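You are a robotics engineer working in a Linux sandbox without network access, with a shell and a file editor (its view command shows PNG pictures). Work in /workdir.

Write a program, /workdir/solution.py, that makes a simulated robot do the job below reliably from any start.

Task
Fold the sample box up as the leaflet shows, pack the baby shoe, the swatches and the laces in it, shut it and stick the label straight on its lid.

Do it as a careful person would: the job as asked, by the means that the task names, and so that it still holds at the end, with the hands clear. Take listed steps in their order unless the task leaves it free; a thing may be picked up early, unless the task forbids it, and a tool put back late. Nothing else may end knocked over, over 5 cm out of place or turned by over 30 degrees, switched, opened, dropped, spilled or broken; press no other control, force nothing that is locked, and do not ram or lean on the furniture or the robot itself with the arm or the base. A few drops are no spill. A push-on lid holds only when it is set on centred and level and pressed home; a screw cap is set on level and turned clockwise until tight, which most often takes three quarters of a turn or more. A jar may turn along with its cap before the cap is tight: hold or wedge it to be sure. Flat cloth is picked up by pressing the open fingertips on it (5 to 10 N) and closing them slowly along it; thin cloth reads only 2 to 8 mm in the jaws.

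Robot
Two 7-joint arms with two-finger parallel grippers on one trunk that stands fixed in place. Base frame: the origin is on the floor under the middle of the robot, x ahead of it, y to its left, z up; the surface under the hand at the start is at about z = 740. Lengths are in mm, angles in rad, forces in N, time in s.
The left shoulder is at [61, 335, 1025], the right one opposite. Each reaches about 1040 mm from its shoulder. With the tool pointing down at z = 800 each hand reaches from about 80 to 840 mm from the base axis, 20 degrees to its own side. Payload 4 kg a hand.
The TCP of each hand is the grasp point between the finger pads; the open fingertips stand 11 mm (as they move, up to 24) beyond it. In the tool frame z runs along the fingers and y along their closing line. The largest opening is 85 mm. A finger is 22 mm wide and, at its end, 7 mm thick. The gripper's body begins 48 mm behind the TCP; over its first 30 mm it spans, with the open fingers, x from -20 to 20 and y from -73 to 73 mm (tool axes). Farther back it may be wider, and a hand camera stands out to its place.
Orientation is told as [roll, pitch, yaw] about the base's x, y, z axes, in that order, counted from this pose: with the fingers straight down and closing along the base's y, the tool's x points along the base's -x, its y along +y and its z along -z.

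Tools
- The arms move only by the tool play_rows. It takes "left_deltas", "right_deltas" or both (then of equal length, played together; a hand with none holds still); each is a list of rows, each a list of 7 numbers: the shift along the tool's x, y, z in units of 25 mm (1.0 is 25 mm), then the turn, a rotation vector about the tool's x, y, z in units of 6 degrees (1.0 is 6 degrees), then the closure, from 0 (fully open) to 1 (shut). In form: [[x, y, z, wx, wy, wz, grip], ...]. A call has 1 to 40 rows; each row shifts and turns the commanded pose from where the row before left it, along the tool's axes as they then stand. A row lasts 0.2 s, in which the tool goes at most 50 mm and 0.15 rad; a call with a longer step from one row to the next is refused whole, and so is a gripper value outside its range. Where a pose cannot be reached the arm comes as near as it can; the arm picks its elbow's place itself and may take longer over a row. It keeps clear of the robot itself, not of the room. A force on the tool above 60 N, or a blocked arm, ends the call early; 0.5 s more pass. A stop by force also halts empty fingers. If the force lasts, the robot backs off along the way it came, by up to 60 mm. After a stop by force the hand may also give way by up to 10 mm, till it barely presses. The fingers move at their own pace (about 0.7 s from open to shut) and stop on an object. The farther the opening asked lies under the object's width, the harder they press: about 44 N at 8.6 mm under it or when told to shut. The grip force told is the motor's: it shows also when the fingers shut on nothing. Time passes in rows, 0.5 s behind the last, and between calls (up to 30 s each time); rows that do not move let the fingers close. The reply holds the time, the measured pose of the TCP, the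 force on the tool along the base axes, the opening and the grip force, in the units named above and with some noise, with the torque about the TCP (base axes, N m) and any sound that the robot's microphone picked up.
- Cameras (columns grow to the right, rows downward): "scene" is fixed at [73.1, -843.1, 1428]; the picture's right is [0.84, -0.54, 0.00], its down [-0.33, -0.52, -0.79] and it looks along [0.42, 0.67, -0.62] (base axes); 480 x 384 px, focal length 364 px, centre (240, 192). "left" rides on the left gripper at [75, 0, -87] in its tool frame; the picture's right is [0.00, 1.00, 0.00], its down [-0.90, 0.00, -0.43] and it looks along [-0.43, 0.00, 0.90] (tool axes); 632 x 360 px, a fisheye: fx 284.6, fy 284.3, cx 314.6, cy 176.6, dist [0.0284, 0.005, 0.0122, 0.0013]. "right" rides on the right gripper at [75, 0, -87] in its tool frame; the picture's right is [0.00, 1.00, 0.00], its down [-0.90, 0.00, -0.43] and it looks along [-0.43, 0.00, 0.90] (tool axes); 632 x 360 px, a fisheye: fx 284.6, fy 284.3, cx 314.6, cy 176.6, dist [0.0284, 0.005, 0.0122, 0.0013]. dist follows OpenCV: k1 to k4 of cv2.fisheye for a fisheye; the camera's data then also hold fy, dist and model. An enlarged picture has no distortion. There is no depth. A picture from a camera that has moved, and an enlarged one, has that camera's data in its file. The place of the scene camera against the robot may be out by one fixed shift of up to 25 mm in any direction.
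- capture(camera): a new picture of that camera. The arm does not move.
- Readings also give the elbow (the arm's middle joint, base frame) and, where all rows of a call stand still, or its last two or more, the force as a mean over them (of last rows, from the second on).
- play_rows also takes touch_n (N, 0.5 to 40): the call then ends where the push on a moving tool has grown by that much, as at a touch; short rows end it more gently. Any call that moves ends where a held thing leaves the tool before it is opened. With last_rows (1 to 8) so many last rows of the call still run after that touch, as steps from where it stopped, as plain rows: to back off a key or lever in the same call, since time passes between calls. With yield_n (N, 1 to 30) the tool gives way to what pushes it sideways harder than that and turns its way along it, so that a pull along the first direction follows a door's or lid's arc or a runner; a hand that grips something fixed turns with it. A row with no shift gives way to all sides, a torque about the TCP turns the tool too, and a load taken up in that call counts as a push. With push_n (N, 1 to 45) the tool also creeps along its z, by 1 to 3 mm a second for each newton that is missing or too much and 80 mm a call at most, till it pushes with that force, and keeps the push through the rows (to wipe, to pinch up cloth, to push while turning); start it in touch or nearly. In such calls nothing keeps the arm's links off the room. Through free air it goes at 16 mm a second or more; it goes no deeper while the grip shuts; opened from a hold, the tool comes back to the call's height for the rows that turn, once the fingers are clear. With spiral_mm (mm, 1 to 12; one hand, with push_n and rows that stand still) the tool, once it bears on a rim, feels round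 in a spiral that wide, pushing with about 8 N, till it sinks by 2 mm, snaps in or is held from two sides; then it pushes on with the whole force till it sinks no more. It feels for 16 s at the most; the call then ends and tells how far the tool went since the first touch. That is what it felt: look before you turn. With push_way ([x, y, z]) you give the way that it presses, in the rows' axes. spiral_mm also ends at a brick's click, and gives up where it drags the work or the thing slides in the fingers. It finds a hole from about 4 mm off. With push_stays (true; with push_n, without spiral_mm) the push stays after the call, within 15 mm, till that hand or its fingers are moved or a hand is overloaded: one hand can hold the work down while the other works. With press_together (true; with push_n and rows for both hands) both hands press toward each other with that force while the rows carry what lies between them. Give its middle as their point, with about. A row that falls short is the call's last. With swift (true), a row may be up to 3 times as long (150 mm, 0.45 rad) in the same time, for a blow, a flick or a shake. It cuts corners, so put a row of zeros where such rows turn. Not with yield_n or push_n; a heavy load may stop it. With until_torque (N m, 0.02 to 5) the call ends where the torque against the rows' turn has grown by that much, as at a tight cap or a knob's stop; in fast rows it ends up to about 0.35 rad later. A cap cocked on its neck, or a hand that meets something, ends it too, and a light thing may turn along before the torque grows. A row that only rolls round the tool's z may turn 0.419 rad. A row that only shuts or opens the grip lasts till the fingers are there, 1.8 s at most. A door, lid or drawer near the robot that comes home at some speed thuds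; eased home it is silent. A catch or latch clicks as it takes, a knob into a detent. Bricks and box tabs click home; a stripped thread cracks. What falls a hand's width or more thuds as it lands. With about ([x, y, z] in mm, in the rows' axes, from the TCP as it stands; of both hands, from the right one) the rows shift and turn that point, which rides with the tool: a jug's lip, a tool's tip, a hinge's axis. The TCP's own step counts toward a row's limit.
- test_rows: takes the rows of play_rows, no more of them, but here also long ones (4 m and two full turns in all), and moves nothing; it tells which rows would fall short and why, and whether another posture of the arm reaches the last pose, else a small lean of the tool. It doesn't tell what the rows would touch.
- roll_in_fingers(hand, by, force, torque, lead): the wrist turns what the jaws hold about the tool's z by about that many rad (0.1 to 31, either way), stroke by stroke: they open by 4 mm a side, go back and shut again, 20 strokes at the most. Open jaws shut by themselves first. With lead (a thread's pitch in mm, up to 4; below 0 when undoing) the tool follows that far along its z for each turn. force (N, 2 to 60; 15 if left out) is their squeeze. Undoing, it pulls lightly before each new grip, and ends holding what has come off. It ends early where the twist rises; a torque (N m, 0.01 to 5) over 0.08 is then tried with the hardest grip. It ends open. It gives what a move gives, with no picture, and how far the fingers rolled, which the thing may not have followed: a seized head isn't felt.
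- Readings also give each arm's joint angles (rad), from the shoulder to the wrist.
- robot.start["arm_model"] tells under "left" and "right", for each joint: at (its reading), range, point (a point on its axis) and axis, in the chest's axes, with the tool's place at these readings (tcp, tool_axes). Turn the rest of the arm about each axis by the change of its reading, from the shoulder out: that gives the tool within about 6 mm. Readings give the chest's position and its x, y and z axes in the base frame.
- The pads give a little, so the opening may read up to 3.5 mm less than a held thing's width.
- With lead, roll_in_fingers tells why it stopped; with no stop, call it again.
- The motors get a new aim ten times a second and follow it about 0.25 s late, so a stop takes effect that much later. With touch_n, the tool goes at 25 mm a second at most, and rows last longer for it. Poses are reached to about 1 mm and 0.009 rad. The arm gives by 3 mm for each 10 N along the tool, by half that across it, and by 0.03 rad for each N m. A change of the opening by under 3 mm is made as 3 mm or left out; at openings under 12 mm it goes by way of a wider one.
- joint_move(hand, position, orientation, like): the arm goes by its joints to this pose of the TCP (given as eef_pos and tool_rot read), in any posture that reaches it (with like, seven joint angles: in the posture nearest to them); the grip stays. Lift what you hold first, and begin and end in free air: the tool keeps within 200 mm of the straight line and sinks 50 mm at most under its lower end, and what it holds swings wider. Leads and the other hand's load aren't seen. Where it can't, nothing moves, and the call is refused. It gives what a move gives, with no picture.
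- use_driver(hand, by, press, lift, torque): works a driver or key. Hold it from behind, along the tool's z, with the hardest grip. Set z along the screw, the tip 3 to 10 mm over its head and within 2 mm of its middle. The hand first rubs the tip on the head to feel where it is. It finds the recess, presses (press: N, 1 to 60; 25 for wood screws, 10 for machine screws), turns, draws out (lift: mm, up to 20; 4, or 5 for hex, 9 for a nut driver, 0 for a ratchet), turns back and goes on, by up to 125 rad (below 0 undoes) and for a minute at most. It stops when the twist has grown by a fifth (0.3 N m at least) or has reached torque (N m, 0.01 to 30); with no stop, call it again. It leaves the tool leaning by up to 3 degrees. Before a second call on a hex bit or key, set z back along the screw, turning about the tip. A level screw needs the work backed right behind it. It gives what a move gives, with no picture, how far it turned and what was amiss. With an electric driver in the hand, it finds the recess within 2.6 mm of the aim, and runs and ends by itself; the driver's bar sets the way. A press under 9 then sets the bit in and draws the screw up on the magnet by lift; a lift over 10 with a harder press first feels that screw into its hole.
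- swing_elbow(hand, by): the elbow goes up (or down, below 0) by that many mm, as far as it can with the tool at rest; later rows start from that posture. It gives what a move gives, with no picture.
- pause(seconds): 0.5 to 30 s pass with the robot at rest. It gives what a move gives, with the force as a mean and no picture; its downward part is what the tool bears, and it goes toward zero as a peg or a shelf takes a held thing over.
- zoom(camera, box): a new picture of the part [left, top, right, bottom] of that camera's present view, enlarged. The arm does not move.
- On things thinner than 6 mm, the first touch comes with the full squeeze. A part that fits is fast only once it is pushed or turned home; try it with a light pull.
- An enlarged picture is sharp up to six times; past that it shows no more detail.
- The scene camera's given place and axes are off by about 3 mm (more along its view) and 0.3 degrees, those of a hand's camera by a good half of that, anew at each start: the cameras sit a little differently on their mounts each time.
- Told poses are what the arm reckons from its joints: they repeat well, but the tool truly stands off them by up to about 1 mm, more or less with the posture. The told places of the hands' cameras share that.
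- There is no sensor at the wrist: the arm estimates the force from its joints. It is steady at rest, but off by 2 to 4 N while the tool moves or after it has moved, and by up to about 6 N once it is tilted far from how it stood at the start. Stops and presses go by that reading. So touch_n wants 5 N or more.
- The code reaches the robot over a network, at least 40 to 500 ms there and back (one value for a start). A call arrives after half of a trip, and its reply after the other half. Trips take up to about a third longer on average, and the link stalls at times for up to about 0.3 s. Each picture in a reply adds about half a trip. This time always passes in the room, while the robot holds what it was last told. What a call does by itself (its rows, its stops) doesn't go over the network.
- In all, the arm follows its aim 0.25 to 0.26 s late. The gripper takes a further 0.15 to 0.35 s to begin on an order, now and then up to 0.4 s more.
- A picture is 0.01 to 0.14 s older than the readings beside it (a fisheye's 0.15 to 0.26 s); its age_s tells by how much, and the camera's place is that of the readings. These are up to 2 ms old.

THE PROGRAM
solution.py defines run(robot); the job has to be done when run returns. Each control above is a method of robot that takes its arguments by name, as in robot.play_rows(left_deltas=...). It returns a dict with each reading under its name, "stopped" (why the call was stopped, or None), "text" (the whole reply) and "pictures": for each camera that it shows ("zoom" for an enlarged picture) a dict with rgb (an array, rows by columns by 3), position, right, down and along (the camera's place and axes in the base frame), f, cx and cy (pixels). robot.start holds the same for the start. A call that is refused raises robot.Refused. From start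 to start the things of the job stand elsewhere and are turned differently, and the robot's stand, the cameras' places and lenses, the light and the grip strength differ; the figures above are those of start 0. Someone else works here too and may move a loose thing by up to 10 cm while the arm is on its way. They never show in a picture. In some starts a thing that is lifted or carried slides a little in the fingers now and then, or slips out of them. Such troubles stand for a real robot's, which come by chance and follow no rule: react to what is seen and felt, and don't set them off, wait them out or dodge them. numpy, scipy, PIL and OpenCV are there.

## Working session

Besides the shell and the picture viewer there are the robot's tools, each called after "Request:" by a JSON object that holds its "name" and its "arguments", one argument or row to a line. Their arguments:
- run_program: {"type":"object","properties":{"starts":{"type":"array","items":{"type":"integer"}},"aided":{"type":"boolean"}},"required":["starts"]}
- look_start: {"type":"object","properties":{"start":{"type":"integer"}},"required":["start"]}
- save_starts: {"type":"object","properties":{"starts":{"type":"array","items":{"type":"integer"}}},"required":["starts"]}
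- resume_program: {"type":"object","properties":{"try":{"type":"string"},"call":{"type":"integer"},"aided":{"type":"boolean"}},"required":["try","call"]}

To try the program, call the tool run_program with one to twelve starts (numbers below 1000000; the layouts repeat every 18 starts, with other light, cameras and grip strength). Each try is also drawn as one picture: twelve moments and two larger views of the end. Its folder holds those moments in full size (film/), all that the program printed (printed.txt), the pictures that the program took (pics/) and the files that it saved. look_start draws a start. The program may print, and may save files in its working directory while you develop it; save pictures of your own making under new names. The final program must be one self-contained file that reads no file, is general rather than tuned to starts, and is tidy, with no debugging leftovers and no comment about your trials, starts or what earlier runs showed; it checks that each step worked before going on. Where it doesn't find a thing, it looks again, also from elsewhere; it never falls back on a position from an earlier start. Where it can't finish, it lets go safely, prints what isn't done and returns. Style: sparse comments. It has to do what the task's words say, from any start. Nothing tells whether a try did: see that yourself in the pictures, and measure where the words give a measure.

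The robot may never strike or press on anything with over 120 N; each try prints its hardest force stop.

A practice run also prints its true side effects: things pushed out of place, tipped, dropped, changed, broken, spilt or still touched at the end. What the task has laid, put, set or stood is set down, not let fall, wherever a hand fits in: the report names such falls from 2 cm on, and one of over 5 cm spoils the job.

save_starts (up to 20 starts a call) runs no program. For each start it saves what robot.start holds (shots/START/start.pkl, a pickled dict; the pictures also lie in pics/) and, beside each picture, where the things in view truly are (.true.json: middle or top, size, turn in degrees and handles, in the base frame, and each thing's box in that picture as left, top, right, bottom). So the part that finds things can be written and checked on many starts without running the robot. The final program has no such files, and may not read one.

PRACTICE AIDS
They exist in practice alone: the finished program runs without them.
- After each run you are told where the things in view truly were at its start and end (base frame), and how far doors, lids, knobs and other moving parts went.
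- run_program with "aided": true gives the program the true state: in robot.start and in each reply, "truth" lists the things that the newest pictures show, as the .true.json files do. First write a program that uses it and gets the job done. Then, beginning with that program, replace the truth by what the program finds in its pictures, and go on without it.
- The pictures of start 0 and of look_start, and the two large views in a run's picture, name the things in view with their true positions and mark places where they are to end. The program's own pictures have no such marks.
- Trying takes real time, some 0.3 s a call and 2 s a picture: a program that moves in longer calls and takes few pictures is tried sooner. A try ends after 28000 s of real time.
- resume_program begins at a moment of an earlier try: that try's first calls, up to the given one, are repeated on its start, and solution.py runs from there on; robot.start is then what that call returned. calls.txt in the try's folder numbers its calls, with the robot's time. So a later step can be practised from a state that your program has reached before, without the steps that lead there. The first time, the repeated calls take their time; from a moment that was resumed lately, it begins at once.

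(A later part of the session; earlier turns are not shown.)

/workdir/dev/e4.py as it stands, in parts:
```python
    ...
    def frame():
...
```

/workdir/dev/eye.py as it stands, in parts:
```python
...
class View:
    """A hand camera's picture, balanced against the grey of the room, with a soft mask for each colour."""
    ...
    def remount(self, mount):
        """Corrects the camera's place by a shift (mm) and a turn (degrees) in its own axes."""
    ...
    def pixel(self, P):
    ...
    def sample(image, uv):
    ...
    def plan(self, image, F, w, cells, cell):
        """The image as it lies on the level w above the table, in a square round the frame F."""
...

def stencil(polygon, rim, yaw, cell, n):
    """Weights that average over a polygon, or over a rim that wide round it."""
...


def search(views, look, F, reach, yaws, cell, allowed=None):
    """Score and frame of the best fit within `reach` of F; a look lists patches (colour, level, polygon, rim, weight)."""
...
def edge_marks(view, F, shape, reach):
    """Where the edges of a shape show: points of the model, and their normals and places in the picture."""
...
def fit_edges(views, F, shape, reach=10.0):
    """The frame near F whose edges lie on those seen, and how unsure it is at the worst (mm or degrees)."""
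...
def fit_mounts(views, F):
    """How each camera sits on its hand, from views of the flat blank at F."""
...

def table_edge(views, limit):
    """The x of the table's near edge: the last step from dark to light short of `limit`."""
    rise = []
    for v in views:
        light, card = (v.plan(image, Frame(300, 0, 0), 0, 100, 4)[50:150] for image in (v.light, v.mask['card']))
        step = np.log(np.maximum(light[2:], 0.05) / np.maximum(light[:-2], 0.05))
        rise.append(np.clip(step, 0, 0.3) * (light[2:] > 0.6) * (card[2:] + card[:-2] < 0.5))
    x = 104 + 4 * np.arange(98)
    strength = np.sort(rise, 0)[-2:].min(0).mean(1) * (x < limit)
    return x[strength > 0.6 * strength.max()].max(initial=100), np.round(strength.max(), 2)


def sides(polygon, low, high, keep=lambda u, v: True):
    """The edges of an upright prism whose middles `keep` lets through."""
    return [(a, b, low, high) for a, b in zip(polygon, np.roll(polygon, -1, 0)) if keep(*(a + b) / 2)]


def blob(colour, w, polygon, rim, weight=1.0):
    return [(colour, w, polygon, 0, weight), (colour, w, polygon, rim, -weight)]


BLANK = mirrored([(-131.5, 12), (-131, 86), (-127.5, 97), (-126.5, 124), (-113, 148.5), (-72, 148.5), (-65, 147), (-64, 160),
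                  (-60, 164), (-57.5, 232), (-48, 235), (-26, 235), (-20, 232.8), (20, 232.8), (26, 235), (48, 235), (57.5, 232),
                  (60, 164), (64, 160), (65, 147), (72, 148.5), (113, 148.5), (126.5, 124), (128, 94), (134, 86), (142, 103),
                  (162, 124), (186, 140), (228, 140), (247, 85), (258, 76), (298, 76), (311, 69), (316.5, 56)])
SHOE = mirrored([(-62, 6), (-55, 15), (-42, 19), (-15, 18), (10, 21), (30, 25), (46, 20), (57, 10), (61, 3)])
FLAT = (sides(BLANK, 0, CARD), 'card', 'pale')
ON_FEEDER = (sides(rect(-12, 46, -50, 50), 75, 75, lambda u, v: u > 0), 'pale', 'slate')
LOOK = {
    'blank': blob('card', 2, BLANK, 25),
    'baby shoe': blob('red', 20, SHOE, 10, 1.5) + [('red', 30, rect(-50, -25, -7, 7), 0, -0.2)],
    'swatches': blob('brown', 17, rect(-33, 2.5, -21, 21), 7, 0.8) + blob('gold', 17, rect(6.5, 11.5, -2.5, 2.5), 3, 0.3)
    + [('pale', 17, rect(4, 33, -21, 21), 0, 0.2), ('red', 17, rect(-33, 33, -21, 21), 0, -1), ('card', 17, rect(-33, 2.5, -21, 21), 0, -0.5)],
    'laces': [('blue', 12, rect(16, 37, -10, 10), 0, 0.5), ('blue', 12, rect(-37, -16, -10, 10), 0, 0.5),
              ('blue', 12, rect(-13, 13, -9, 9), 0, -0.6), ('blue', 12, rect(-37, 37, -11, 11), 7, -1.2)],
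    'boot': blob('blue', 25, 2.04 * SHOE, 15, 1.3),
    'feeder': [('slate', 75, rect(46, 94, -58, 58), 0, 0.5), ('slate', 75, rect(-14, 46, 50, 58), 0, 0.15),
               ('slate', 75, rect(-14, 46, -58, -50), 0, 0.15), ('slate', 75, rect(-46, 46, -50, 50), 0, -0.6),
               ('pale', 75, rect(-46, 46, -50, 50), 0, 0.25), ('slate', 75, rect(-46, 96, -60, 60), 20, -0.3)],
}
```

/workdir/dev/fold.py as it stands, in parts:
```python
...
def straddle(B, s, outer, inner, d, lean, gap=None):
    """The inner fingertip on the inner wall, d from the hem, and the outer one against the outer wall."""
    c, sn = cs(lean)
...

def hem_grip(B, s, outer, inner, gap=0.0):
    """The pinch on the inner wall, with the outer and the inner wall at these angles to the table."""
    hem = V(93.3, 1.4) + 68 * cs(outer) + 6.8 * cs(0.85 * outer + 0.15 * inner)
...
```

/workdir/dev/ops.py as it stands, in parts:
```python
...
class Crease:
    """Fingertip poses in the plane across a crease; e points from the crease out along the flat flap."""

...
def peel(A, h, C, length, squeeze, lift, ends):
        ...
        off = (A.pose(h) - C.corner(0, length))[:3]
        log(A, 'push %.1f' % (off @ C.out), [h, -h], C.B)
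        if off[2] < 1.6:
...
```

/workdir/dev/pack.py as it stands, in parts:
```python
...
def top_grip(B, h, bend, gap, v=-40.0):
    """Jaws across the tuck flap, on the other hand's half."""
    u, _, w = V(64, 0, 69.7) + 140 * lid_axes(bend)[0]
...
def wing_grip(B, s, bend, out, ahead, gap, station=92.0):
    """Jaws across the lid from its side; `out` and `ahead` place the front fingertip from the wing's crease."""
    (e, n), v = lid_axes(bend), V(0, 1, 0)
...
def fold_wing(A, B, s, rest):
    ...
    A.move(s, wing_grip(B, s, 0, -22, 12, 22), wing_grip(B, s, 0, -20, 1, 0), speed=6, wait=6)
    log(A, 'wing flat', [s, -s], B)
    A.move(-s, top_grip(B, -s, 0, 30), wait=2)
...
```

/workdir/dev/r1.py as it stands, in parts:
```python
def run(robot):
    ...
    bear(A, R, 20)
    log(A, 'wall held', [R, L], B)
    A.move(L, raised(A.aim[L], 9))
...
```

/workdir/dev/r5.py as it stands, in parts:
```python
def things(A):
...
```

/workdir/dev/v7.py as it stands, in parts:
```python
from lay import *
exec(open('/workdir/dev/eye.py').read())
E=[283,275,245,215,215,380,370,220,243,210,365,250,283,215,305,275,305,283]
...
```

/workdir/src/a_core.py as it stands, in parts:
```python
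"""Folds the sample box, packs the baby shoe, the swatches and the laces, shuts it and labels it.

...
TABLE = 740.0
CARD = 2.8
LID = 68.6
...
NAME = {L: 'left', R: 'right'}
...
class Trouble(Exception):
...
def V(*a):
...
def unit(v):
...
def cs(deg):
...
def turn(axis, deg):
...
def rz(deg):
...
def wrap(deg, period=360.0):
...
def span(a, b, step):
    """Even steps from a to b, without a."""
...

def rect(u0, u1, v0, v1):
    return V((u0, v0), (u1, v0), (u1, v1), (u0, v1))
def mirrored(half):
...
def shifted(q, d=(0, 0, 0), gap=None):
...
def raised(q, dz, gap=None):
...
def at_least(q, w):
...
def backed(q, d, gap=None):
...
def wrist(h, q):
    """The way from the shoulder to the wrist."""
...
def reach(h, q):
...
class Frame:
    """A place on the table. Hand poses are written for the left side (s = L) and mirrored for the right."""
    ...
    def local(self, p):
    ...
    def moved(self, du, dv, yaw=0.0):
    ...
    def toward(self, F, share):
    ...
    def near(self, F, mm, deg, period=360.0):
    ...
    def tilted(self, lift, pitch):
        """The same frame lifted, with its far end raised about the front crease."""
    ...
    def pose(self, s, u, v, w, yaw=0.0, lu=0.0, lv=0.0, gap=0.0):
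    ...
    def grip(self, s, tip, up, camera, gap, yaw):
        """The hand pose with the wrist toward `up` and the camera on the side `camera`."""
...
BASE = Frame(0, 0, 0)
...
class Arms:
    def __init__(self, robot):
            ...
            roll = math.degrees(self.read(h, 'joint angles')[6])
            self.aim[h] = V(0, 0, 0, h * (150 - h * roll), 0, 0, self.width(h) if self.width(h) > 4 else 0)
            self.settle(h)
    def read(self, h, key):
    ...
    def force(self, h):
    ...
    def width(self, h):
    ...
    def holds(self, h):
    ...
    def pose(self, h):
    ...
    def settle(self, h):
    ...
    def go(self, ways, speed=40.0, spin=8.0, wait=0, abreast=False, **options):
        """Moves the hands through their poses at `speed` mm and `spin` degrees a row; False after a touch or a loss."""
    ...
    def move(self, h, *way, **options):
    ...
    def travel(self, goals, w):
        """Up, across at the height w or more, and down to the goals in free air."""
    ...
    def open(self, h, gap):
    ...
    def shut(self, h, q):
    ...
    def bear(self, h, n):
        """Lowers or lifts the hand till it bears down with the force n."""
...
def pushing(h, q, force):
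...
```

```bash
cd /workdir/src; sed -i 's/h \* (150 - h \* roll)/h * (150 - roll)/' a_core.py
python3 - <<'EOF'
s=open('/workdir/dev/eye.py').read()
a=s.index('def rect('); b=s.index('def stencil(')
s=s[:a]+s[b:]
a=s.index('def table_edge('); 
s=s[:a]
s+='''def table_edge(views, limit):
    """The x of the table's near edge: the last step from dark to light short of `limit`."""
    rise = []
    for v in views:
        light, card = (v.plan(image, Frame(300, 0, 0), 0, 100, 4)[50:150] for image in (v.light, v.mask['card']))
        step = np.log(np.maximum(light[2:], 0.05) / np.maximum(light[:-2], 0.05))
        rise.append(np.clip(step, 0, 0.3) * (light[2:] > 0.6) * (card[2:] + card[:-2] < 0.5))
    x = 104 + 4 * np.arange(98)
    strength = np.sort(rise, 0)[-2:].min(0).mean(1) * (x < limit)
    return float(x[strength > 0.6 * strength.max()].max() if strength.max() > 0.08 else limit)


def sides(polygon, low, high, keep=lambda u, v: True):
    """Those edges of an upright prism whose middles `keep` lets through."""
    return [(a, b, low, high) for a, b in zip(polygon, np.roll(polygon, -1, 0)) if keep(*(a + b) / 2)]


def blob(colour, w, polygon, rim, weight=1.0):
    return [(colour, w, polygon, 0, weight), (colour, w, polygon, rim, -weight)]


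BLANK = mirrored([(-131.5, 12), (-131, 86), (-127.5, 97), (-126.5, 124), (-113, 148.5), (-72, 148.5), (-65, 147), (-64, 160),
                  (-60, 164), (-57.5, 232), (-48, 235), (-26, 235), (-20, 232.8), (20, 232.8), (26, 235), (48, 235), (57.5, 232),
                  (60, 164), (64, 160), (65, 147), (72, 148.5), (113, 148.5), (126.5, 124), (128, 94), (134, 86), (142, 103),
                  (162, 124), (186, 140), (228, 140), (247, 85), (258, 76), (298, 76), (311, 69), (316.5, 56)])
SHOE = mirrored([(-62, 6), (-55, 15), (-42, 19), (-15, 18), (10, 21), (30, 25), (46, 20), (57, 10), (61, 3)])
OUTLINE = {'baby shoe': SHOE, 'swatches': rect(-33, 33, -21, 21), 'laces': rect(-38, 38, -12, 12), 'boot': 2.04 * SHOE,
           'label': rect(-46, 96, -60, 60)}

# A shape is its edges, the colour inside and the colour outside.
FRONT = sides(rect(-65.4, 0, -88, 88), 0, 69, lambda u, v: u < -60)
FLAT = (sides(BLANK, 0, CARD), 'card', 'pale')
FLAP = {s: (sides(BLANK, 0, CARD, lambda u, v: s * v > 161) + FRONT, 'card', 'pale') for s in NAME}
TRAY = (sides(rect(-62, 30, -94.7, 94.7), 0, 70, lambda u, v: abs(v) > 90) + FRONT, 'card', 'pale')
SHUT = (sides(rect(-65.4, 65.4, -94.7, 94.7), 0, 70), 'card', 'pale')
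ON_FEEDER = (sides(rect(-12, 46, -50, 50), 75, 75, lambda u, v: u > 0), 'pale', 'slate')
ON_LID = (sides(rect(-46, 46, -50, 50), LID, LID), 'pale', 'card')
LAID = (sides(rect(10, 46, -50, 50), LID + 1, LID + 1, lambda u, v: u > 20), 'pale', 'card')

# For each thing: its look, the turns that it may have, the grid of the search and the least score.
LOOKS = {
    'baby shoe': (blob('red', 20, SHOE, 10, 1.5) + [('red', 30, rect(-50, -25, -7, 7), 0, -0.2)], range(0, 360, 10), 4, 0.42),
    'swatches': (blob('brown', 17, rect(-33, 2.5, -21, 21), 7, 0.8) + blob('gold', 17, rect(6.5, 11.5, -2.5, 2.5), 3, 0.3)
                 + [('pale', 17, rect(4, 33, -21, 21), 0, 0.2), ('red', 17, OUTLINE['swatches'], 0, -1),
                    ('card', 17, rect(-33, 2.5, -21, 21), 0, -0.5)], range(0, 360, 10), 3, 0.55),
    'laces': ([('blue', 12, rect(16, 37, -10, 10), 0, 0.5), ('blue', 12, rect(-37, -16, -10, 10), 0, 0.5),
               ('blue', 12, rect(-13, 13, -9, 9), 0, -0.6), ('blue', 12, rect(-37, 37, -11, 11), 7, -1.2)], range(0, 180, 10), 3, 0.5),
    'boot': (blob('blue', 25, OUTLINE['boot'], 15, 1.3), range(0, 360, 15), 8, 0.5),
    'label': ([('slate', 75, rect(46, 94, -58, 58), 0, 0.5), ('slate', 75, rect(-14, 46, 50, 58), 0, 0.15),
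               ('slate', 75, rect(-14, 46, -58, -50), 0, 0.15), ('slate', 75, rect(-46, 46, -50, 50), 0, -0.6),
               ('pale', 75, rect(-46, 46, -50, 50), 0, 0.25), ('slate', 75, OUTLINE['label'], 20, -0.3)], range(-66, 67, 6), 4, 0.55),
}


def spot(views, name, near=None, allowed=None):
    """The frame of a thing, near a place or anywhere on the table; None where no view shows it."""
    look, yaws, cell, least = LOOKS[name]
    F, radius = (Frame(520, 0, 0), 600) if near is None else (Frame(*near.o[:2], 0), 130)
    (score, F), view = max(((search([v], look, F, radius, yaws, cell, allowed), v) for v in views), key=lambda r: r[0][0])
    score, F = search([view], look, F, 8, [a + b for a in range(-10, 11, 2) for b in (0, 180)[:1 + (max(yaws) > 180)]], 1)
    note('spot', name, score, F)
    return F if score > least else None


def spot_blank(views):
    score, F = search(views, blob('card', 2, BLANK, 25), Frame(450, 0, 0), 280, range(-60, 61, 3), 5)
    note('spot', 'blank', score, F)
    return fit_edges(views, F, FLAT, 14)[0] if score > 0.45 else None


def spot_shape(view, F, shape, radius=110, least=0.4):
    """The frame near F at which a view shows the edges of a shape, or None."""
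    eye, look = F.local(view.at)[:2], []
    edges = [e for e in shape[0] if np.linalg.norm(e[1] - e[0]) > 15]
    whole = sum(np.linalg.norm(b - a) for a, b, _, _ in edges)
    for a, b, low, high in edges:
        out = unit(b - a)[::-1] * (1, -1)
        w, share = low if (eye - a) @ out > 0 else high, np.linalg.norm(b - a) / whole
        look += [(shape[1], w, V(a, b, b + k * 9 * out, a + k * 9 * out), 0, -k * share) for k in (-1, 1)]
    score, F = search([view], look, F, radius, range(-18, 19, 3), 3)
    F, unsure = fit_edges([view], F, shape, 7)
    note('spot', 'shape %.1f' % unsure, score, F)
    return F if score > least and unsure < 4 else None


def share(view, colour, F, points):
    """How much of a colour a view shows at these points of a frame."""
    return float(view.sample(view.mask[colour], view.pixel(F.o + np.array(points, float) @ F.M.T)[None]).mean())
'''
open('/workdir/src/b_see.py','w').write(s)
EOF
cat > c_plan.py <<'EOF'


# ---------------------------------------------------------------- finding things and choosing places
# Zones round the box (u from, u to, |v| up to) that each thing has to stay out of.
LOW, TALL = [(-66, 66, 238), (-15, 15, 268)], [(-115, 115, 240), (-30, 30, 303)]
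FOLDING_ROOM = {'swatches': LOW, 'laces': LOW, 'baby shoe': [(-66, 66, 238), (-25, 25, 283), (-112, 112, 190)], 'boot': TALL, 'label': TALL}
PACKING_ROOM = {**dict.fromkeys(('swatches', 'laces', 'baby shoe'), [(-130, 200, 160), (20, 170, 210)]),
                **dict.fromkeys(('boot', 'label'), [(-90, 160, 190)])}
OUTLOOKS = [(500, 310, 1060, 270), (460, 250, 1080, 90), (620, 270, 1060, 130), (380, 300, 1080, 220)]


def outlook(A, i):
    """Views of the table from the i-th pair of high poses."""
    x, y, z, yaw = OUTLOOKS[i]
    A.travel({h: V(x, h * y, z, h * yaw, 0, 0, 85) for h in NAME}, 290)
    return A.look(L, R)


class Table:
    """The near edge of the table and the places at which the things were last seen."""

    def __init__(self):
        self.edge, self.things = 0.0, {}

    def within(self, places):
        return (places[..., 0] > self.edge - 10) & (places[..., 0] < self.edge + 600)

    def note(self, views):
        for name in LOOKS:
            F = spot(views, name, allowed=self.within)
            if F is not None:
                self.things[name] = F

    def seek(self, A, name):
        """Looks for a thing from one place after another."""
        for i in range(len(OUTLOOKS)):
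            F = spot(outlook(A, i), name, allowed=self.within)
            if F is not None:
                self.things[name] = F
                return F
        raise Trouble('the %s cannot be found' % name)

    def survey(self, A):
        """Finds the flat blank, sets the cameras right by it and notes what lies round it."""
        views = [View(A.robot.start['pictures'][NAME[h]], h) for h in NAME]
        for i in range(len(OUTLOOKS)):
            views += outlook(A, i)
            B = spot_blank(views[-2:])
            if B is None:
                continue
            A.go({L: [B.pose(L, 50, 110, 230, 180, gap=85)], R: [B.pose(R, -20, 150, 230, 90, gap=85)]}, 45, 8.4)
            views += A.look(L, R)
            B = spot_blank(views[-2:])
            if B is None:
                continue
            alike = [v for v in views if len(edge_marks(v, B, FLAT, 8)[0]) > 110]
            if min(sum(v.hand == h for v in alike) for h in NAME) >= 2:
                break
        if B is None:
            raise Trouble('the flat box cannot be found')
        A.mount = fit_mounts(alike, B) if alike else A.mount
        for v in views:
            v.remount(A.mount[v.hand])
        B = fit_edges(views[-2:], B, FLAT, 5)[0]
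        self.edge = table_edge(views, B.o[0] - 40)
        self.note(views[2:])
        for name in LOOKS:
            if name not in self.things and name != 'boot':
                self.seek(A, name)
        note('survey', len(alike), self.edge, B, *A.mount.values())
        return B

    def best_place(self, room, worth):
        """The frame for the box that keeps its zones clear of the things and is worth the most."""
        places = V(*[(x, y) for x in np.arange(max(self.edge + 85, 390), self.edge + 281, 10) for y in range(-150, 151, 10)])
        borders = {name: V(*[F.at(*p, 0)[:2] for a, b, _, _ in sides(OUTLINE[name], 0, 0) for p in span(a, b, 12)])
                   for name, F in self.things.items()}
        best = (-math.inf,)
        for yaw in range(-30, 31, 3):
            clear = np.full(len(places), 30.0)
            for name, points in borders.items():
                u, v = np.moveaxis((points - places[:, None]) @ rz(yaw)[:2, :2], -1, 0)
                for a, b, side in room[name]:
                    clear = np.minimum(clear, np.maximum(np.maximum(a - u, u - b), abs(v) - side).min(1))
            score = (np.interp(clear, (-100, 8, 30), (-300, 0, 12)) + worth(places, yaw)
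                     - 0.5 * abs(yaw) - max(abs(yaw) - 15, 0) - (((places - (440, 0)) / (35, 50)) ** 2).sum(1))
            best = max(best, (score.max(), *places[score.argmax()], yaw, clear[score.argmax()]))
        note('place', *best)
        return Frame(*best[1:4])

    def folding_place(self):
        return self.best_place(FOLDING_ROOM, lambda places, yaw: 0)

    def packing_place(self, B):
        """A place near B at which the left arm also has room to lay the label."""
        psi = label_angle(self.things['label'])

        def worth(places, yaw):
            ways = V(*[wrist(L, laying(label_place(Frame(0, 0, yaw)), psi, *p)) for p in LAYING])
            cramped = np.maximum(285 - np.linalg.norm(ways[:, None] + np.pad(places, ((0, 0), (0, 1))), axis=-1).min(0), 0)
            return -cramped - np.linalg.norm(places - B.o[:2], axis=1) / 15

        return self.best_place(PACKING_ROOM, worth)
EOF
cat > d_fold.py <<'EOF'


# ---------------------------------------------------------------- folding the front and the back wall
class Crease:
    """Fingertip poses in the plane across a crease; e points from the crease out along the flat flap."""

    def __init__(self, B, s, at, e, yaw):
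        self.B, self.s, self.at, self.e, self.yaw = B, s, V(*at), V(*e), yaw
        self.out = B.M @ V(e[0], s * e[1], 0)

    def tip(self, x, w, gap=0.0):
        return self.B.pose(self.s, *(self.at + self.e * x), w, self.yaw, gap=gap)

    def corner(self, a, r):
        """The fingertip's corner on the edge of a flap that is r long and raised by a."""
        c, sn = cs(a)
        return self.tip(r * c + 1.4 * sn + 6.5, 1.4 + r * sn - 1.4 * c)

    def vector(self, a, radial, along):
        c, sn = cs(a)
        return self.out * (radial * c - along * sn) + V(0, 0, radial * sn + along * c)


def peel(A, C, length, squeeze, lift, end):
    """Pushes on a flap's edge from the table and takes it up along its arc by friction."""
    h = C.s
    for extra in range(3):
        down = pushing(h, C.corner(0, length + 7 + 3 * extra), (0, 0, -4 - 2 * extra))
        A.move(h, raised(down, 9), down, down, pushing(h, C.corner(0, length), C.vector(0, -squeeze(0), -3 - extra)), speed=6)
        off = (A.pose(h) - C.corner(0, length))[:3]
        log(A, 'push %.1f' % (off @ C.out), [h, -h], C.B)
        if off[2] < 1.6:
            break
        A.move(h, raised(A.pose(h), 8))
    length += np.clip(off @ C.out, -6, 4)
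    angles = [0, *span(0, 20, 5.1), 20, *span(20, end, 8.5)]
    A.move(h, *(pushing(h, C.corner(a, length), C.vector(a, -squeeze(a), lift * min(1, a / 14) - 0.5)) for a in angles))
    log(A, 'peeled', [h], C.B)


def front_grip(B, a, gap=0.0, r=43.0, out=0.0):
    """The right hand's pinch on the front wall, raised by a."""
    c, s = cs(a)
    return B.grip(R, V(-64 - r * c - out * s, 50, 1.4 + r * s - out * c), V(-c, 0, s), (0, -1, 0), gap, 90)


def lid_grip(B, a, gap=0.0, bend=0.0):
    """The left hand's pinch on the lid from its side, with the back wall raised by a."""
    wall, e, v = V(cs(a)[0], 0, cs(a)[1]), V(cs(a + bend)[0], 0, cs(a + bend)[1]), V(0, 1, 0)
    c, s = cs(80)
    return B.grip(L, V(64, 62, 1.4) + 68.3 * wall + 110 * e, c * e + s * v, c * v - s * e, gap, 270)


def raise_front(A, B):
    """Raises the front wall and takes hold of it; gives the blank's frame, or None where the fingers missed."""
    for _ in range(4):
        hold = B.pose(L, 10, -25, CARD + 2.8, 180, 14, 25)
        C = Crease(B, R, (-64, 30), (-1, 0), 90)
        A.travel({L: raised(hold, 50), R: raised(C.corner(0, 74.5), 55)}, 80)
        views = A.look(L, R)
        F = spot_blank(views) if min(len(edge_marks(v, B, FLAT, 6)[0]) for v in views) < 25 else fit_edges(views, B, FLAT, 6)[0]
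        note('blank', F, *(len(edge_marks(v, B, FLAT, 6)[0]) for v in views))
        if F is None:
            return None
        same, B = B.near(F, 8, 3), F
        if same:
            break
    hold = B.pose(L, 10, -25, CARD + 2.8, 180, 14, 25)
    C = Crease(B, R, (-64, 30), (-1, 0), 90)
    A.travel({L: raised(hold, 6), R: raised(C.corner(0, 74.5), 6)}, 0)
    A.press(L, hold, 26, 6 * C.out)
    a = next((a for a in range(64, 86, 2) if reach(R, front_grip(B, a)) > 275), 86)
    for _ in range(3):
        peel(A, C, 67.5, lambda a: 13 - a / 14, 3.5, 82)
        A.pause(2)
        catch = front_grip(B, a, 80, 33, max(0, 68 * cs(a - 36)[1] - 34))
        A.move(R, C.tip(45, 80), backed(catch, 55), catch, speed=25)
        A.move(R, front_grip(B, a, 44, 38), speed=10, wait=1)
        caught = A.shut(R, front_grip(B, a))
        log(A, 'pinched %d' % a, [R], B)
        if caught:
            break
        A.move(R, backed(A.aim[R], 40), C.tip(81, 60), raised(C.corner(0, 74.5), 6))
    A.move(L, backed(hold, 60), BASE.pose(L, 505, 330, 220, 220, lv=45))
    return B if caught else None


def raise_back(A, B, D):
    """Lifts the blank by its front wall, creases both walls in the air and lands it at D; False where it was lost."""
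    E = Frame(445, 0, 0)
    air = E.tilted(305, -16)
    a = np.hypot(*A.aim[R][4:6])
    A.go({R: [front_grip(B.tilted(240, 0), 82 - a), front_grip(air, 25)], L: [backed(lid_grip(air, 0, 85), 100)]}, 35)
    air = E.tilted(305, -21)
    for a in (-2, -14, 10, -2):
        if not A.holds(R):
            return False
        A.move(L, backed(lid_grip(air, a, 85), 90), lid_grip(air, a, 85), speed=30)
        A.move(L, lid_grip(air, a), speed=10, wait=3)
        log(A, 'lid', [R, L], E)
        if A.holds(L):
            break
        A.open(L, 85)
        A.move(L, backed(A.aim[L], 90))

    # Share of the way to D, lift, pitch, front wall, back wall, lid; then the rows to get there and the rest in seconds.
    now = (0, 305, -21, 20, a, 0)
    for *then, rows, rest in ((0, 130, 25, 143, 25, 0, 16, 10), (1, 70, 0, 90, 75, 0, 10, 0), (1, 0, 0, 80, 105, 0, 7, 0),
                              (1, 0, 0, 76, 138, -40, 8, 2), (1, 0, 0, 100, 90, -42, 8, 0), (1, 0, 0, 90, 88, -20, 3, 0)):
        if not (A.holds(L) and A.holds(R)):
            return False
        path = [(E.toward(D, t).tilted(lift, pitch), *angles) for t, lift, pitch, *angles in np.linspace(now, then, rows + 1)[1:]]
        A.go({R: [front_grip(F, f) for F, f, _, _ in path], L: [lid_grip(F, b, 0, lid) for F, _, b, lid in path]}, 35, abreast=True)
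        log(A, 'carried', [R, L], D)
        if rest:
            A.pause(rest)
        now = then
    A.bear(L, 15)
    A.open(R, 30)
    A.move(R, backed(A.aim[R], 60))
    return A.holds(L)


# ---------------------------------------------------------------- folding the sides
def find_box(A, h, B, shape, v=25.0):
    """Looks down on the box from its front, and again from other places till its shape shows."""
    for du, dv, dw in ((0, 0, 0), (-25, 30, 40), (-40, 90, 90)):
        q = B.pose(h, -30 + du, v + dv, 175 + dw, gap=60)
        A.travel({h: q}, 140)
        view, = A.look(h)
        F = spot_shape(view, B, shape)
        if F is not None and B.near(F, 25, 8):
            log(A, 'box', [], F)
            return F, view
        B = F or B
    if F is None:
        raise Trouble('the box does not look as it should')
    return F, view


def fold_ear(A, B, s, end):
    """Sweeps the front (-1) or the back (1) ear right round, so that it stays square when let go."""
    def at(a):
        c, sn = cs(a)
        off = 1.4 + 11 * abs(c) + 6 * max(sn, 0)
        return B.pose(s, end * (66 - 46 * sn + off * c), 90 + 46 * c + off * sn, np.interp(a, (0, 150), (24, 14)),
                      0, -2 - 12 * end * min(a / 90, 1), 25)

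    behind = B.pose(s, 90 * end - 3, 139, 26, 8, -8 * end, 25)
    A.move(s, backed(behind, 65), behind, *map(at, span(-10, 172, 20)), speed=30, wait=10)
    log(A, 'ear', [s], B)
    A.move(s, at(130), at(90), B.pose(s, end * 5, 120, 30, 0, -4 * end, 25), B.pose(s, 0, 160, 90, 0, 0, 25))


def erect_front(A, B):
    way = [B.pose(R, u, 55, w, 0, 0, 10) for u, w in ((-60, 110), (-110, 95), (-105, 45), (-74, 45), (-86, 45))]
    A.move(R, *way[:4], speed=30, wait=3)
    A.move(R, way[4], speed=5)
    A.move(R, way[1])


def hem_grip(B, s, outer, inner, gap=0.0):
    """The pinch on the inner wall, with the outer and the inner wall at these angles to the table."""
    hem = V(93.3, 1.4) + 68 * cs(outer) + 6.8 * cs(0.85 * outer + 0.15 * inner)
    return B.pose(s, 0, *(hem + 43 * cs(inner)), 0, 0, 90 - inner, gap)


def lift_side(A, B, s):
    """Creases the inner and the outer wall of a side and leaves them half raised."""
    C = Crease(B, s, (0, 168.1), (0, 1), 0)
    for _ in range(3):
        A.move(s, C.tip(73, 70), raised(C.corner(0, 73), 8))
        peel(A, C, 66, lambda a: 11 - a / 20, 2.5, 92)
        A.move(s, C.tip(45, 80), backed(hem_grip(B, s, 0, 64, 72), 45), hem_grip(B, s, 0, 64, 72), speed=25)
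        caught = A.shut(s, hem_grip(B, s, 0, 64))
        log(A, 'hem', [s], B)
        if caught:
            A.move(s, *(hem_grip(B, s, a, 64 + a / 2) for a in span(0, 76, 15)), speed=20)
            A.move(s, hem_grip(B, s, 45, 82), hem_grip(B, s, 45, 82, 40), backed(hem_grip(B, s, 45, 82, 40), 45), speed=20)
            log(A, 'let go', [s], B)
            return
        A.move(s, backed(A.aim[s], 45))
    raise Trouble('the %s side does not come up' % NAME[s])


def astride(B, s, v, w, lean, gap):
    """Jaws across the side wall, leaning outward by `lean`, and toward the robot to keep the hand off the lid."""
    (c, sn), up, front = cs(20), V(0, *cs(90 - lean)), V(-1, 0, 0)
    return B.grip(s, V(28, v, w), c * up + sn * front, c * front - sn * up, gap, 0)


def straddle(B, s, outer, inner, d, lean, gap=None):
    """The inner fingertip on the inner wall, d from the hem, and the outer one against the outer wall."""
    c, sn = cs(lean)
    tip = V(93.3, 1.4) + 68 * cs(outer) + 6.8 * cs(outer + 10) + d * cs(inner) + 1.4 * cs(inner - 90)
    if gap is None:
        n = cs(outer - 90)
        gap = (2 - (tip - (93.3, 1.4)) @ n) / (V(c, -sn) @ n)
    return astride(B, s, *(tip + gap / 2 * V(c, -sn) + 3 * V(sn, c)), lean, gap)


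def roll_side(A, B, s):
    """Rolls the inner wall over the ears and presses its tabs into their slots."""
    P = lambda *poses: [straddle(B, s, *p) for p in poses]
    A.move(s, astride(B, s, 215, 130, 25, 40), astride(B, s, 205, 72, 42, 40))
    A.move(s, *P((40, 82, 34, 45, 40), (58, 104, 34, 45, 45), (74, 122, 38, 48, 55), (80, 138, 45, 48, 62)), speed=15)
    log(A, 'astride', [s], B)
    A.move(s, *P((83, 152, 45, 45), (84, 166, 44, 40), (84, 180, 42, 32), (85, 200, 41, 22), (86, 220, 40, 12)), speed=6, spin=4)
    log(A, 'level', [s], B)
    A.move(s, *P((88, 240, 40, 4), (90, 255, 42, 0)), speed=5, spin=4)
    log(A, 'down', [s], B)
    A.clicks = 0
    if A.force(s)[2] < 24:
        A.move(s, astride(B, s, 87.5, 18, 0, 15), speed=5)
        for _ in range(3):
            A.move(s, astride(B, s, 88, 6, 0, 15), speed=3)
            A.bear(s, 30)
            A.move(s, shifted(A.aim[s], 2 * s * B.M[:, 1], 0), wait=2)
            A.bear(s, 42)
            log(A, 'pressed', [s], B)
            A.open(s, 14)
            log(A, 'loose', [s], B)
            if A.clicks >= 2:
                break
    A.move(s, astride(B, s, 90, 40, 0, 14), speed=10)
    A.open(s, 30)
    A.move(s, astride(B, s, 90, 100, 0, 30))


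def fold_side(A, B, s):
    """Folds the ears and the double wall of one side while the other hand holds the box down."""
    B, _ = find_box(A, s, B, FLAP[s], 165)
    for end in (-1, 1):
        fold_ear(A, B, s, end)
    if s == R:
        erect_front(A, B)
        A.move(L, raised(lid_grip(B, 93, 0, -10), -8), speed=15)
        A.bear(L, 18)
        log(A, 'held', [L], B)
    B, _ = find_box(A, s, B, FLAP[s], 185)
    lift_side(A, B, s)
    for _ in range(3):
        roll_side(A, B, s)
        A.travel({s: B.pose(s, -20, 110, 175, gap=60)}, 110)
        view, = A.look(s)
        outside = share(view, 'card', B, [(u, s * v, 45) for u in range(-40, 21, 10) for v in (108, 114, 120)])
        log(A, 'outside %.2f clicks %d' % (outside, A.clicks), [], B)
        if outside < 0.3:
            return B
    raise Trouble('the %s side does not lock' % NAME[s])


def hold_wall(A, B):
    """The right hand takes the finished right wall and holds the box down by it."""
    A.move(R, B.pose(R, -10, 90, 100, gap=34))
    A.move(R, B.pose(R, -10, 90, 48, gap=34), speed=20)
    if not A.shut(R, A.aim[R]):
        raise Trouble('the right wall is not between the fingers')
    A.bear(R, 20)
    log(A, 'wall held', [R, L], B)


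def lean_lid(A, B):
    """The left hand bends the lid back, out of the hands' way, and lets go of it."""
    A.settle(L) if abs(A.force(L)[2]) < 6 else A.bear(L, 0)
    A.move(L, *(lid_grip(B, 88, 0, b) for b in (-20, -35, -50)), speed=20, wait=8)
    A.move(L, lid_grip(B, 88, 0, -25), lid_grip(B, 88, 50, -25), backed(lid_grip(B, 88, 50, -25), 100))
    A.move(L, B.pose(L, 20, 220, 200, 150, 0, 30, 60))


def fold_box(A, table):
    for _ in range(3):
        B = table.survey(A)
        D = table.folding_place()
        B = raise_front(A, B)
        if B is not None and raise_back(A, B, D):
            break
        let_go(A)
    else:
        raise Trouble('the front and the back wall do not come up')
    B = fold_side(A, D, R)
    hold_wall(A, B)
    lean_lid(A, B)
    F = fold_side(A, B, L)
    W = table.packing_place(F)
    A.move(L, lane(F, L, 0, 60))
    A.bear(R, 2)
    A.move(R, raised(W.pose(R, *(F.local(A.aim[R][:3]) * (1, -1, 1))), 0), speed=20, spin=4)
    A.open(R, 34)
    A.move(R, raised(A.aim[R], 70))
    return W
EOF
cat > e_pack.py <<'EOF'


# ---------------------------------------------------------------- packing
# For each thing: the hand, its place along the thing, height, opening, usual yaw, and the widths of a good grip.
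PICKS = {'baby shoe': (R, -18, 18, 70, 180, (22, 54)), 'swatches': (R, 0, 3, 85, 70, (60, 72)), 'laces': (L, 0, 3, 85, 70, (68, 81))}


def lane(B, h, yaw, gap):
    return B.pose(h, -20, 250, 140, yaw, gap=gap)


def pick_pose(F, name):
    h, along, w, gap, usual, _ = PICKS[name]
    yaw = F.yaw + (0 if name == 'baby shoe' else 90)
    return V(*F.at(along, 0, w), h * usual + wrap(yaw - h * usual, 180), 0, 0, gap)


def pick(A, table, name):
    """Takes a thing from the table and lifts it; gives its frame and the pose of the grip, or None."""
    h, *_, (narrowest, widest) = PICKS[name]
    F = table.things[name]
    for _ in range(5):
        A.travel({h: at_least(pick_pose(F, name), 75)}, 140)
        G = spot(A.look(h), name, F, table.within) or table.seek(A, name)
        same, F = F.near(G, 12, 12, 180), G
        table.things[name] = F
        if same:
            break
    q = pick_pose(F, name)
    q[3] = A.aim[h][3] + wrap(q[3] - A.aim[h][3], 180)
    A.move(h, at_least(q, 50), speed=20)
    A.move(h, q, speed=12, touch_n=14)
    if A.pose(h)[2] < q[2] + 5 and A.shut(h, q) and narrowest < A.width(h) < widest:
        log(A, 'gripped', [h])
        A.move(h, at_least(A.aim[h], 140), speed=25)
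        return F, q
    log(A, 'missed', [h])
    A.open(h, q[6])
    A.move(h, at_least(A.aim[h], 100), speed=25)
    return None


def stow(A, B, name, toe):
    """Sets the held thing down in the tray and slides it to its place; False where it met the rim or was lost."""
    h = PICKS[name][0]
    yaw, v, w, u0, u1, lean = {'baby shoe': (270, 18 * toe, 23, 21, 21, -14), 'swatches': (0, 3, 3, -28, -8, 0),
                               'laces': (0, 0, 4, -46, -40, 6)}[name]
    P = lambda u, d, gap=0.0: backed(B.pose(h, u, v, CARD + w, yaw, lean, 0, gap), d)
    if not (A.holds(h) and A.move(h, lane(B, h, yaw, 0), P(u0, 120), P(u0, 85))):
        return False
    A.move(h, P(u0, 12), speed=15, touch_n=14)
    if not A.holds(h) or A.pose(h)[2] > P(u0, 28)[2]:
        log(A, 'rim', [h], B)
        A.move(h, P(u0, 120), speed=20)
        return False
    gap = min(85, A.width(h) + 9)
    A.move(h, P(u0, 2), P(u1, 2), P(u1, 0), speed=6)
    log(A, 'slid', [h], B)
    A.open(h, gap)
    A.move(h, P(u1, 120, gap), speed=20)
    return True


def steady(A, B, h):
    """Rests a hand on the top of its side wall."""
    q = B.pose(h, -10, 81, 75.8, 0, 0, 45)
    A.travel({h: raised(q, 8)}, 130)
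    A.press(h, q, 10)


def pack(A, table, B, name):
    h = PICKS[name][0]
    for _ in range(5):
        A.travel({-h: lane(B, -h, 0, 60)}, 140)
        B, view = find_box(A, h, B, TRAY)
        inside = lambda places: (abs((places - B.o[:2]) @ B.M[:2, :2]) < (62, 85)).all(-1)
        colour, w = {'baby shoe': ('red', 25), 'swatches': ('brown', 20), 'laces': ('blue', 15)}[name]
        area = 120 * 166 * share(view, colour, B, [(u, v, w) for u in range(-60, 61, 3) for v in range(-82, 83, 3)])
        log(A, 'in tray %s %d' % (name, area), [], B)
        if area > {'baby shoe': 1200, 'swatches': 600, 'laces': 250}[name]:
            return B
        A.move(h, lane(B, h, 60, 60))
        held = pick(A, table, name)
        if held is None:
            continue
        F, q = held
        steady(A, B, -h)
        if not stow(A, B, name, np.sign(cs(q[3]) @ cs(F.yaw))) and A.holds(h):
            A.travel({h: at_least(shifted(q, gap=0), 60)}, 140)
            let_go(A, h)
    raise Trouble('the %s cannot be got into the box' % name)


# ---------------------------------------------------------------- shutting
HINGE = V(64, 0, 69.7)


def lid_axes(bend):
    """Along the lid from its hinge, and out of its inner face; the lid stands upright at 0."""
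    c, s = cs(bend)
    return V(-s, 0, c), V(-c, 0, -s)


def top_grip(B, h, bend, gap, v=-40.0):
    """Jaws across the tuck flap, on the other hand's half."""
    u, _, w = HINGE + 140 * lid_axes(bend)[0]
    return B.pose(h, u, v, w, 270, 0, 24, gap)


def wing_grip(B, s, bend, out, ahead, gap):
    """Jaws across the lid from its side; `out` and `ahead` place the front fingertip from the wing's crease."""
    (e, n), v = lid_axes(bend), V(0, 1, 0)
    c, sn = cs(68)
    return B.grip(s, HINGE + (82 + out) * v + 92 * e + (ahead - gap / 2) * n, c * e + sn * v, c * v - sn * e, gap, 270)


def fold_wing(A, B, s, rest):
    """One hand holds the lid upright while the hand s folds its wing flat on it and keeps hold of both."""
    ahead = B.M @ V(12, 0, 0)
    A.go({-s: [B.pose(-s, -20, 150, 300, 200, 0, 24, 75), shifted(top_grip(B, -s, rest, 75, 115), ahead)],
          s: [B.pose(s, -20, 220, 200, 200, 0, 40, 44), wing_grip(B, s, 0, 100, 0, 44)]})
    for lean in (rest, rest + 22, rest - 22):
        A.move(-s, shifted(top_grip(B, -s, lean, 75), ahead), speed=25)
        if A.shut(-s, top_grip(B, -s, lean, 0)):
            break
        A.open(-s, 75)
        A.move(-s, shifted(top_grip(B, -s, lean, 75, 115), ahead))
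    else:
        raise Trouble('the lid cannot be got hold of')
    A.move(-s, *(raised(top_grip(B, -s, a, 0), -3) for a in span(lean, 0, 10)), speed=15)
    A.bear(-s, 12)
    log(A, 'upright', [-s], B)
    for _ in range(3):
        A.move(s, wing_grip(B, s, 0, 85, -26, 44), wing_grip(B, s, 0, 36, -24, 44), speed=25)
        A.move(s, *(wing_grip(B, s, 0, *p, 44) for p in ((36, 0), (28, 18), (14, 29), (0, 33), (-13, 30), (-23, 23))), speed=12)
        A.move(s, wing_grip(B, s, 0, -22, 12, 22), wing_grip(B, s, 0, -20, 1, 0), speed=6, wait=6)
        log(A, 'wing flat', [s, -s], B)
        if 4.3 < A.width(s) < 12:
            A.open(-s, 30)
            A.move(-s, raised(top_grip(B, -s, 0, 30, -10), 65), speed=25)
            return
        A.move(s, wing_grip(B, s, 0, -20, 22, 44), wait=2)
        A.move(s, wing_grip(B, s, 0, 85, 22, 44), speed=15)
    raise Trouble('the %s wing does not fold' % NAME[s])


def tuck_pose(B, bend, fold, deeper):
    """The right fingertip on the outside of the tuck flap."""
    e, (d, inward) = lid_axes(bend)[0], lid_axes(bend + fold)
    lean = -np.interp(bend + fold, (100, 170), (0, 14))
    off = 1.4 + 10 * abs(inward @ lid_axes(90 - lean)[0]) - deeper
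    return B.pose(R, *(HINGE + (0, -35, 0) + 123.7 * e + 34 * d - off * inward), 180, lean, 8)


def on_lid(B, bend, above=0.0):
    return B.pose(R, *(HINGE + 100 * lid_axes(bend)[0] + (0, 0, 1.6 + 10 * abs(cs(bend)[0]) + above)), 180, 0, 8)


def shut_box(A, B):
    fold_wing(A, B, R, -24)
    A.move(L, B.pose(L, 64, 220, 250, 270, 0, 40, 44))
    A.move(R, wing_grip(B, R, 0, -20, 22, 44), wait=2)
    A.move(R, wing_grip(B, R, 0, 70, 22, 44), speed=15)
    A.move(R, B.pose(R, -20, 200, 200, 120, 0, 30, 60))
    B, _ = find_box(A, R, B, TRAY)
    fold_wing(A, B, L, -12)
    hold = lambda a, gap=0: raised(wing_grip(B, L, a, -20, 1 + gap / 2, gap), -3)
    A.go({L: [hold(a) for a in (0, 14, 28)], R: [raised(tuck_pose(B, 28, 0, -15), 70)]}, 30)
    A.move(R, tuck_pose(B, 28, 0, -12))
    A.move(R, *(tuck_pose(B, 28, f, f / 25) for f in span(0, 105, 14)), speed=12)
    log(A, 'tuck', [L, R], B)
    bends = span(28, 66, 6)
    A.go({L: [hold(a) for a in bends], R: [tuck_pose(B, a, 105, 5) for a in bends]}, 8, abreast=True)
    log(A, 'lid 66', [L, R], B)
    off = tuck_pose(B, 66, 105, -14)
    A.move(R, off, raised(off, 55), on_lid(B, 66, 25), on_lid(B, 66), speed=20)
    A.move(L, hold(66, 12), wait=2)
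    A.move(L, backed(A.aim[L], 70), speed=12)
    A.move(R, on_lid(B, 75), on_lid(B, 83), speed=6)
    for deep in (4, 8, 11):
        A.move(R, on_lid(B, 90, -deep), speed=6, wait=4)
        log(A, 'shut', [R], B)
        A.move(R, on_lid(B, 90, 25), speed=5)
        A.go({R: [on_lid(B, 90, 100)], L: [B.pose(L, -20, 250, 200, 240, 0, 60, 18)]})
        B, _ = find_box(A, R, B, SHUT)
        A.travel({R: B.pose(R, -20, 170, 110, 270, 0, 45, 85)}, 160)
        ajar = share(A.look(R)[0], 'card', B, [(u, 82, w) for u in range(-55, -19, 5) for w in (78, 81, 84)])
        log(A, 'ajar %.2f' % ajar, [], B)
        if ajar < 0.3:
            return B
        A.travel({R: on_lid(B, 90, 60)}, 200)
    raise Trouble('the lid does not stay shut')
EOF
cat > f_label.py <<'EOF'


# ---------------------------------------------------------------- the label
# How far past its place the hand holds the label, how high over the lid, and how steeply.
LAYING = [(16, 110, 0), (18, 70, 20), (18, 52, 30), (15, 38, 35), (12, 28, 35)]


def label_place(B):
    return B.moved(2, -20)


def label_grip(G, psi, du, dv, w, slope=0.0, roll=0.0, gap=0.0):
    """Jaws across the label's near left corner, coming in from `psi` degrees left of straight ahead."""
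    M = turn((1, 0, 0), roll) @ turn((0, 1, 0), slope)
    c, s = cs(psi)
    return G.grip(L, V(du - 31 - 11 * s, 38 + dv, w), M @ V(-c, s, 0), M @ V(s, c, 0), gap, 220)


def laying(S, psi, du, w, slope, gap=0.0):
    return label_grip(S, psi, du, 0, LID + w, slope, 0, gap)


def label_angle(G):
    return next((psi for psi in range(80, 25, -5) if reach(L, label_grip(G, psi, 0, 0, 75)) < 660), 25)


def fetch_label(A, table, B):
    """Peels the label off its feeder by the corner that overhangs; gives the angle of the grip."""
    G = table.things['label']
    for _ in range(4):
        A.travel({L: G.pose(L, -40, 0, 150, 180, gap=60)}, 170)
        views = A.look(L)
        F = spot(views, 'label', G, table.within) or table.seek(A, 'label')
        same, G = G.near(F, 25, 10), F
        if same:
            break
    table.things['label'] = G = fit_edges(views, G, ON_FEEDER, 5)[0]
    psi = label_angle(G)
    P = lambda d=0.0, gap=0.0: label_grip(G, psi, 0, 0, 75.2 + d, gap=gap)
    peeled = lambda d: label_grip(G, psi, 0, -d * d / 100, 75.2 + d, 0, math.degrees(math.asin(d / 45)))
    A.move(L, backed(P(90, 18), 50), backed(P(0, 18), 50))
    A.settle(L)
    A.move(L, P(0, 18), speed=15)
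    A.shut(L, P())
    log(A, 'pinch %d' % psi, [L], G)
    slack = A.force(L)[2]
    A.move(L, *map(peeled, (4, 8, 12, 16)), speed=1.5, wait=2)
    log(A, 'peeled', [L], G)
    if slack - A.force(L)[2] > 4:
        A.move(L, *map(peeled, (20, 25, 30)), speed=1.5, wait=2)
    A.move(L, P(40), P(110), speed=10)
    log(A, 'up', [L], G)
    return psi


def watch_pose(B):
    return B.pose(R, 0, 110, 160, 90, 0, 25, 60)


def lay_label(A, B, psi):
    """Lays the label's far part on the lid and steers it to its place; gives the hand's pose, or None with no label."""
    S = T = label_place(B)
    for p, speed in zip(LAYING, (30, 20, 6, 6, 6)):
        A.move(L, laying(T, psi, *p), speed=speed)
    for _ in range(4):
        F = spot_shape(A.look(R)[0], S, LAID, 45, 0.3)
        log(A, 'laid', [L], S)
        if F is None or S.near(F, 3, 1.2):
            break
        du, dv, _ = F.local(S.o)
        T = Frame(*(S.o + rz(S.yaw - F.yaw) @ (T.o - F.o))[:2], T.yaw + S.yaw - F.yaw)
        A.move(L, *(laying(T, psi, *p) for p in LAYING[1:]), speed=8)
    return F and laying(T, psi, *LAYING[-1])


def stick_label(A, table, B):
    for _ in range(3):
        A.travel({R: watch_pose(B)}, 160)
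        psi = fetch_label(A, table, B)
        held = lay_label(A, B, psi)
        if held is not None:
            break
        A.move(L, at_least(A.aim[L], 180))
        let_go(A, L)
    else:
        raise Trouble('the label does not come off its feeder')
    S = label_place(B)
    q = S.pose(R, 12, -12, LID + 2.5, 90, 0, 15)
    A.move(R, raised(q, 30), raised(q, 10))
    A.press(R, q, 15)
    A.move(L, raised(held, 3, 10), wait=2)
    A.move(L, backed(A.aim[L], 20), speed=3)
    A.move(L, backed(A.aim[L], 100), B.pose(L, -20, 280, 220, 240, 0, 45, 18))
    A.move(R, raised(q, 30))
    B, view = find_box(A, R, B, SHUT)
    S = spot_shape(view, S, ON_LID, 30) or S
    dabs = [S.pose(R, u, -v, LID, 90, gap=40) for v in (-38, -13, 13, 38) for u in (14, 0, -14)]
    A.move(R, raised(dabs[0], 30))
    A.move(R, *(p for q in dabs for p in (raised(q, 5), *[pushing(R, q, (0, 0, -12))] * 2, raised(q, 5))), speed=10)
    B, view = find_box(A, R, B, SHUT)
    F = spot_shape(view, label_place(B), ON_LID, 30)
    note('label', F, B)
    if F is None or not label_place(B).near(F, 15, 5):
        raise Trouble('the label is not straight in its place')


# ---------------------------------------------------------------- the job
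def let_go(A, *hands):
    """Sets down what the hands hold, opens them and lifts them."""
    hands = hands or tuple(NAME)
    for h in hands:
        A.settle(h)
    holding = [h for h in hands if A.holds(h)]
    if holding:
        depth = min(A.aim[h][2] for h in holding) - TABLE - 4
        A.go({h: [raised(A.aim[h], -depth)] for h in holding}, 10, touch_n=8)
    A.go({h: [shifted(A.aim[h], gap=min(85, A.width(h) + 20))] for h in hands}, wait=2)
    A.go({h: [backed(A.aim[h], 50), at_least(backed(A.aim[h], 50), 160)] for h in hands}, 20)


def run(robot):
    A, table = Arms(robot), Table()
    left = ['folding the box', *('packing the ' + name for name in PICKS), 'shutting the box', 'labelling it']
    try:
        B = fold_box(A, table)
        left.pop(0)
        for name in PICKS:
            B = pack(A, table, B, name)
            left.pop(0)
        B = shut_box(A, B)
        left.pop(0)
        stick_label(A, table, B)
        left.pop(0)
        A.go({h: [B.pose(h, -20, 280, 260, 120, gap=60)] for h in NAME})
    except (Trouble, robot.Refused) as why:
        print('Stopped: %s. Not done: %s.' % (why, ', '.join(left) or 'nothing'))
        try:
            let_go(A)
        except (Trouble, robot.Refused) as why:
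            print('The hands could not be drawn back: %s.' % why)
EOF
cat > z_dbg.py <<'EOF'


SHORT = {'front wall': 'F', 'back wall': 'B', 'lid': 'Lid', 'tuck flap': 'T', 'left front ear': 'LFe', 'left back ear': 'LBe',
         'right front ear': 'RFe', 'right back ear': 'RBe', 'left outer wall': 'LO', 'left wall top': 'LT', 'left inner wall': 'LI',
         'right outer wall': 'RO', 'right wall top': 'RT', 'right inner wall': 'RI', 'left lid wing': 'LW', 'right lid wing': 'RW'}
SEEN, TRUE, PEND, CALLS = {}, {}, [], [0]


def out(s):
    with open('log.txt', 'a') as f:
        f.write(s + '\n')


def seen(r):
    TRUE.update({t['name']: t for t in r.get('truth', [])})
    return r


def fmt(x):
    if isinstance(x, Frame):
        return '(%.1f,%.1f,%.1f)' % (*x.o[:2], x.yaw)
    if isinstance(x, np.ndarray):
        return str(np.round(x, 1).tolist())
    return '%.2f' % x if isinstance(x, float) else str(x)


def true_of(name):
    t = TRUE.get({'blank': 'sample box', 'boot': 'football boot'}.get(name, name))
    return t and 'T(%d,%d,%d)' % (*t['centre'][:2], wrap(t['yaw'] + (0 if name == 'laces' else 90)))


def note(*a):
    name = a[1] if a[0] == 'spot' else a[0]
    name = 'blank' if name.startswith('shape') else name
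    out('   ' + ' '.join(map(fmt, a)) + ' ' + (true_of(name) or ''))


def trace(A):
    seen(A.last)
    for ln in A.last['text'].split('\n'):
        if ln and not ln.startswith(('t:', 'left_', 'right_', 'chest', 'left joints', 'right joints', 'stops so', 'hardest')):
            out(' !! t%.0f %s' % (A.last['t'], ln[:200]))


def log(A, tag='', hands=(), B=None):
    T = {t['name']: t for t in A.last.get('truth', [])}
    s = '%s t%.0f' % (tag, A.last['t'])
    for h in hands:
        p, f = A.pose(h)[:3], A.force(h)
        d = A.aim[h][:3] - p
        if B is not None:
            p, f, d = B.local(p), f @ B.M, d @ B.M
        s += ' %s[%.1f %.1f %.1f] d[%.0f %.0f %.0f] f[%.0f %.0f %.0f]' % (NAME[h][0], *p, *d, *f)
        if A.width(h) > 1:
            s += ' w%.1f' % A.width(h)
    if 'sample box' in T and B is not None:
        b = T['sample box']
        s += ' box%.0f,%.0f,%.0f/%d' % (*B.local(b['centre'])[:2], wrap(b['yaw'] + 90 - B.yaw), b['tilt'])
    for k, v in SHORT.items():
        if 'sample box ' + k in T:
            a = T['sample box ' + k]['now']
            if abs(a - SEEN.get(k, 0)) > 1.9:
                s += ' %s%.0f' % (v, a)
                SEEN[k] = a
    out(s)
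EOF
cat > /workdir/dev/build.sh <<'EOF'
#!/bin/bash
cd /workdir; cat src/[a-f]_*.py src/z_dbg.py "$@" > solution.py; python3 -m py_compile solution.py
EOF
chmod +x /workdir/dev/build.sh; /workdir/dev/build.sh; wc /workdir/solution.py
```

```text
 1339  8487 57319 /workdir/solution.py
```

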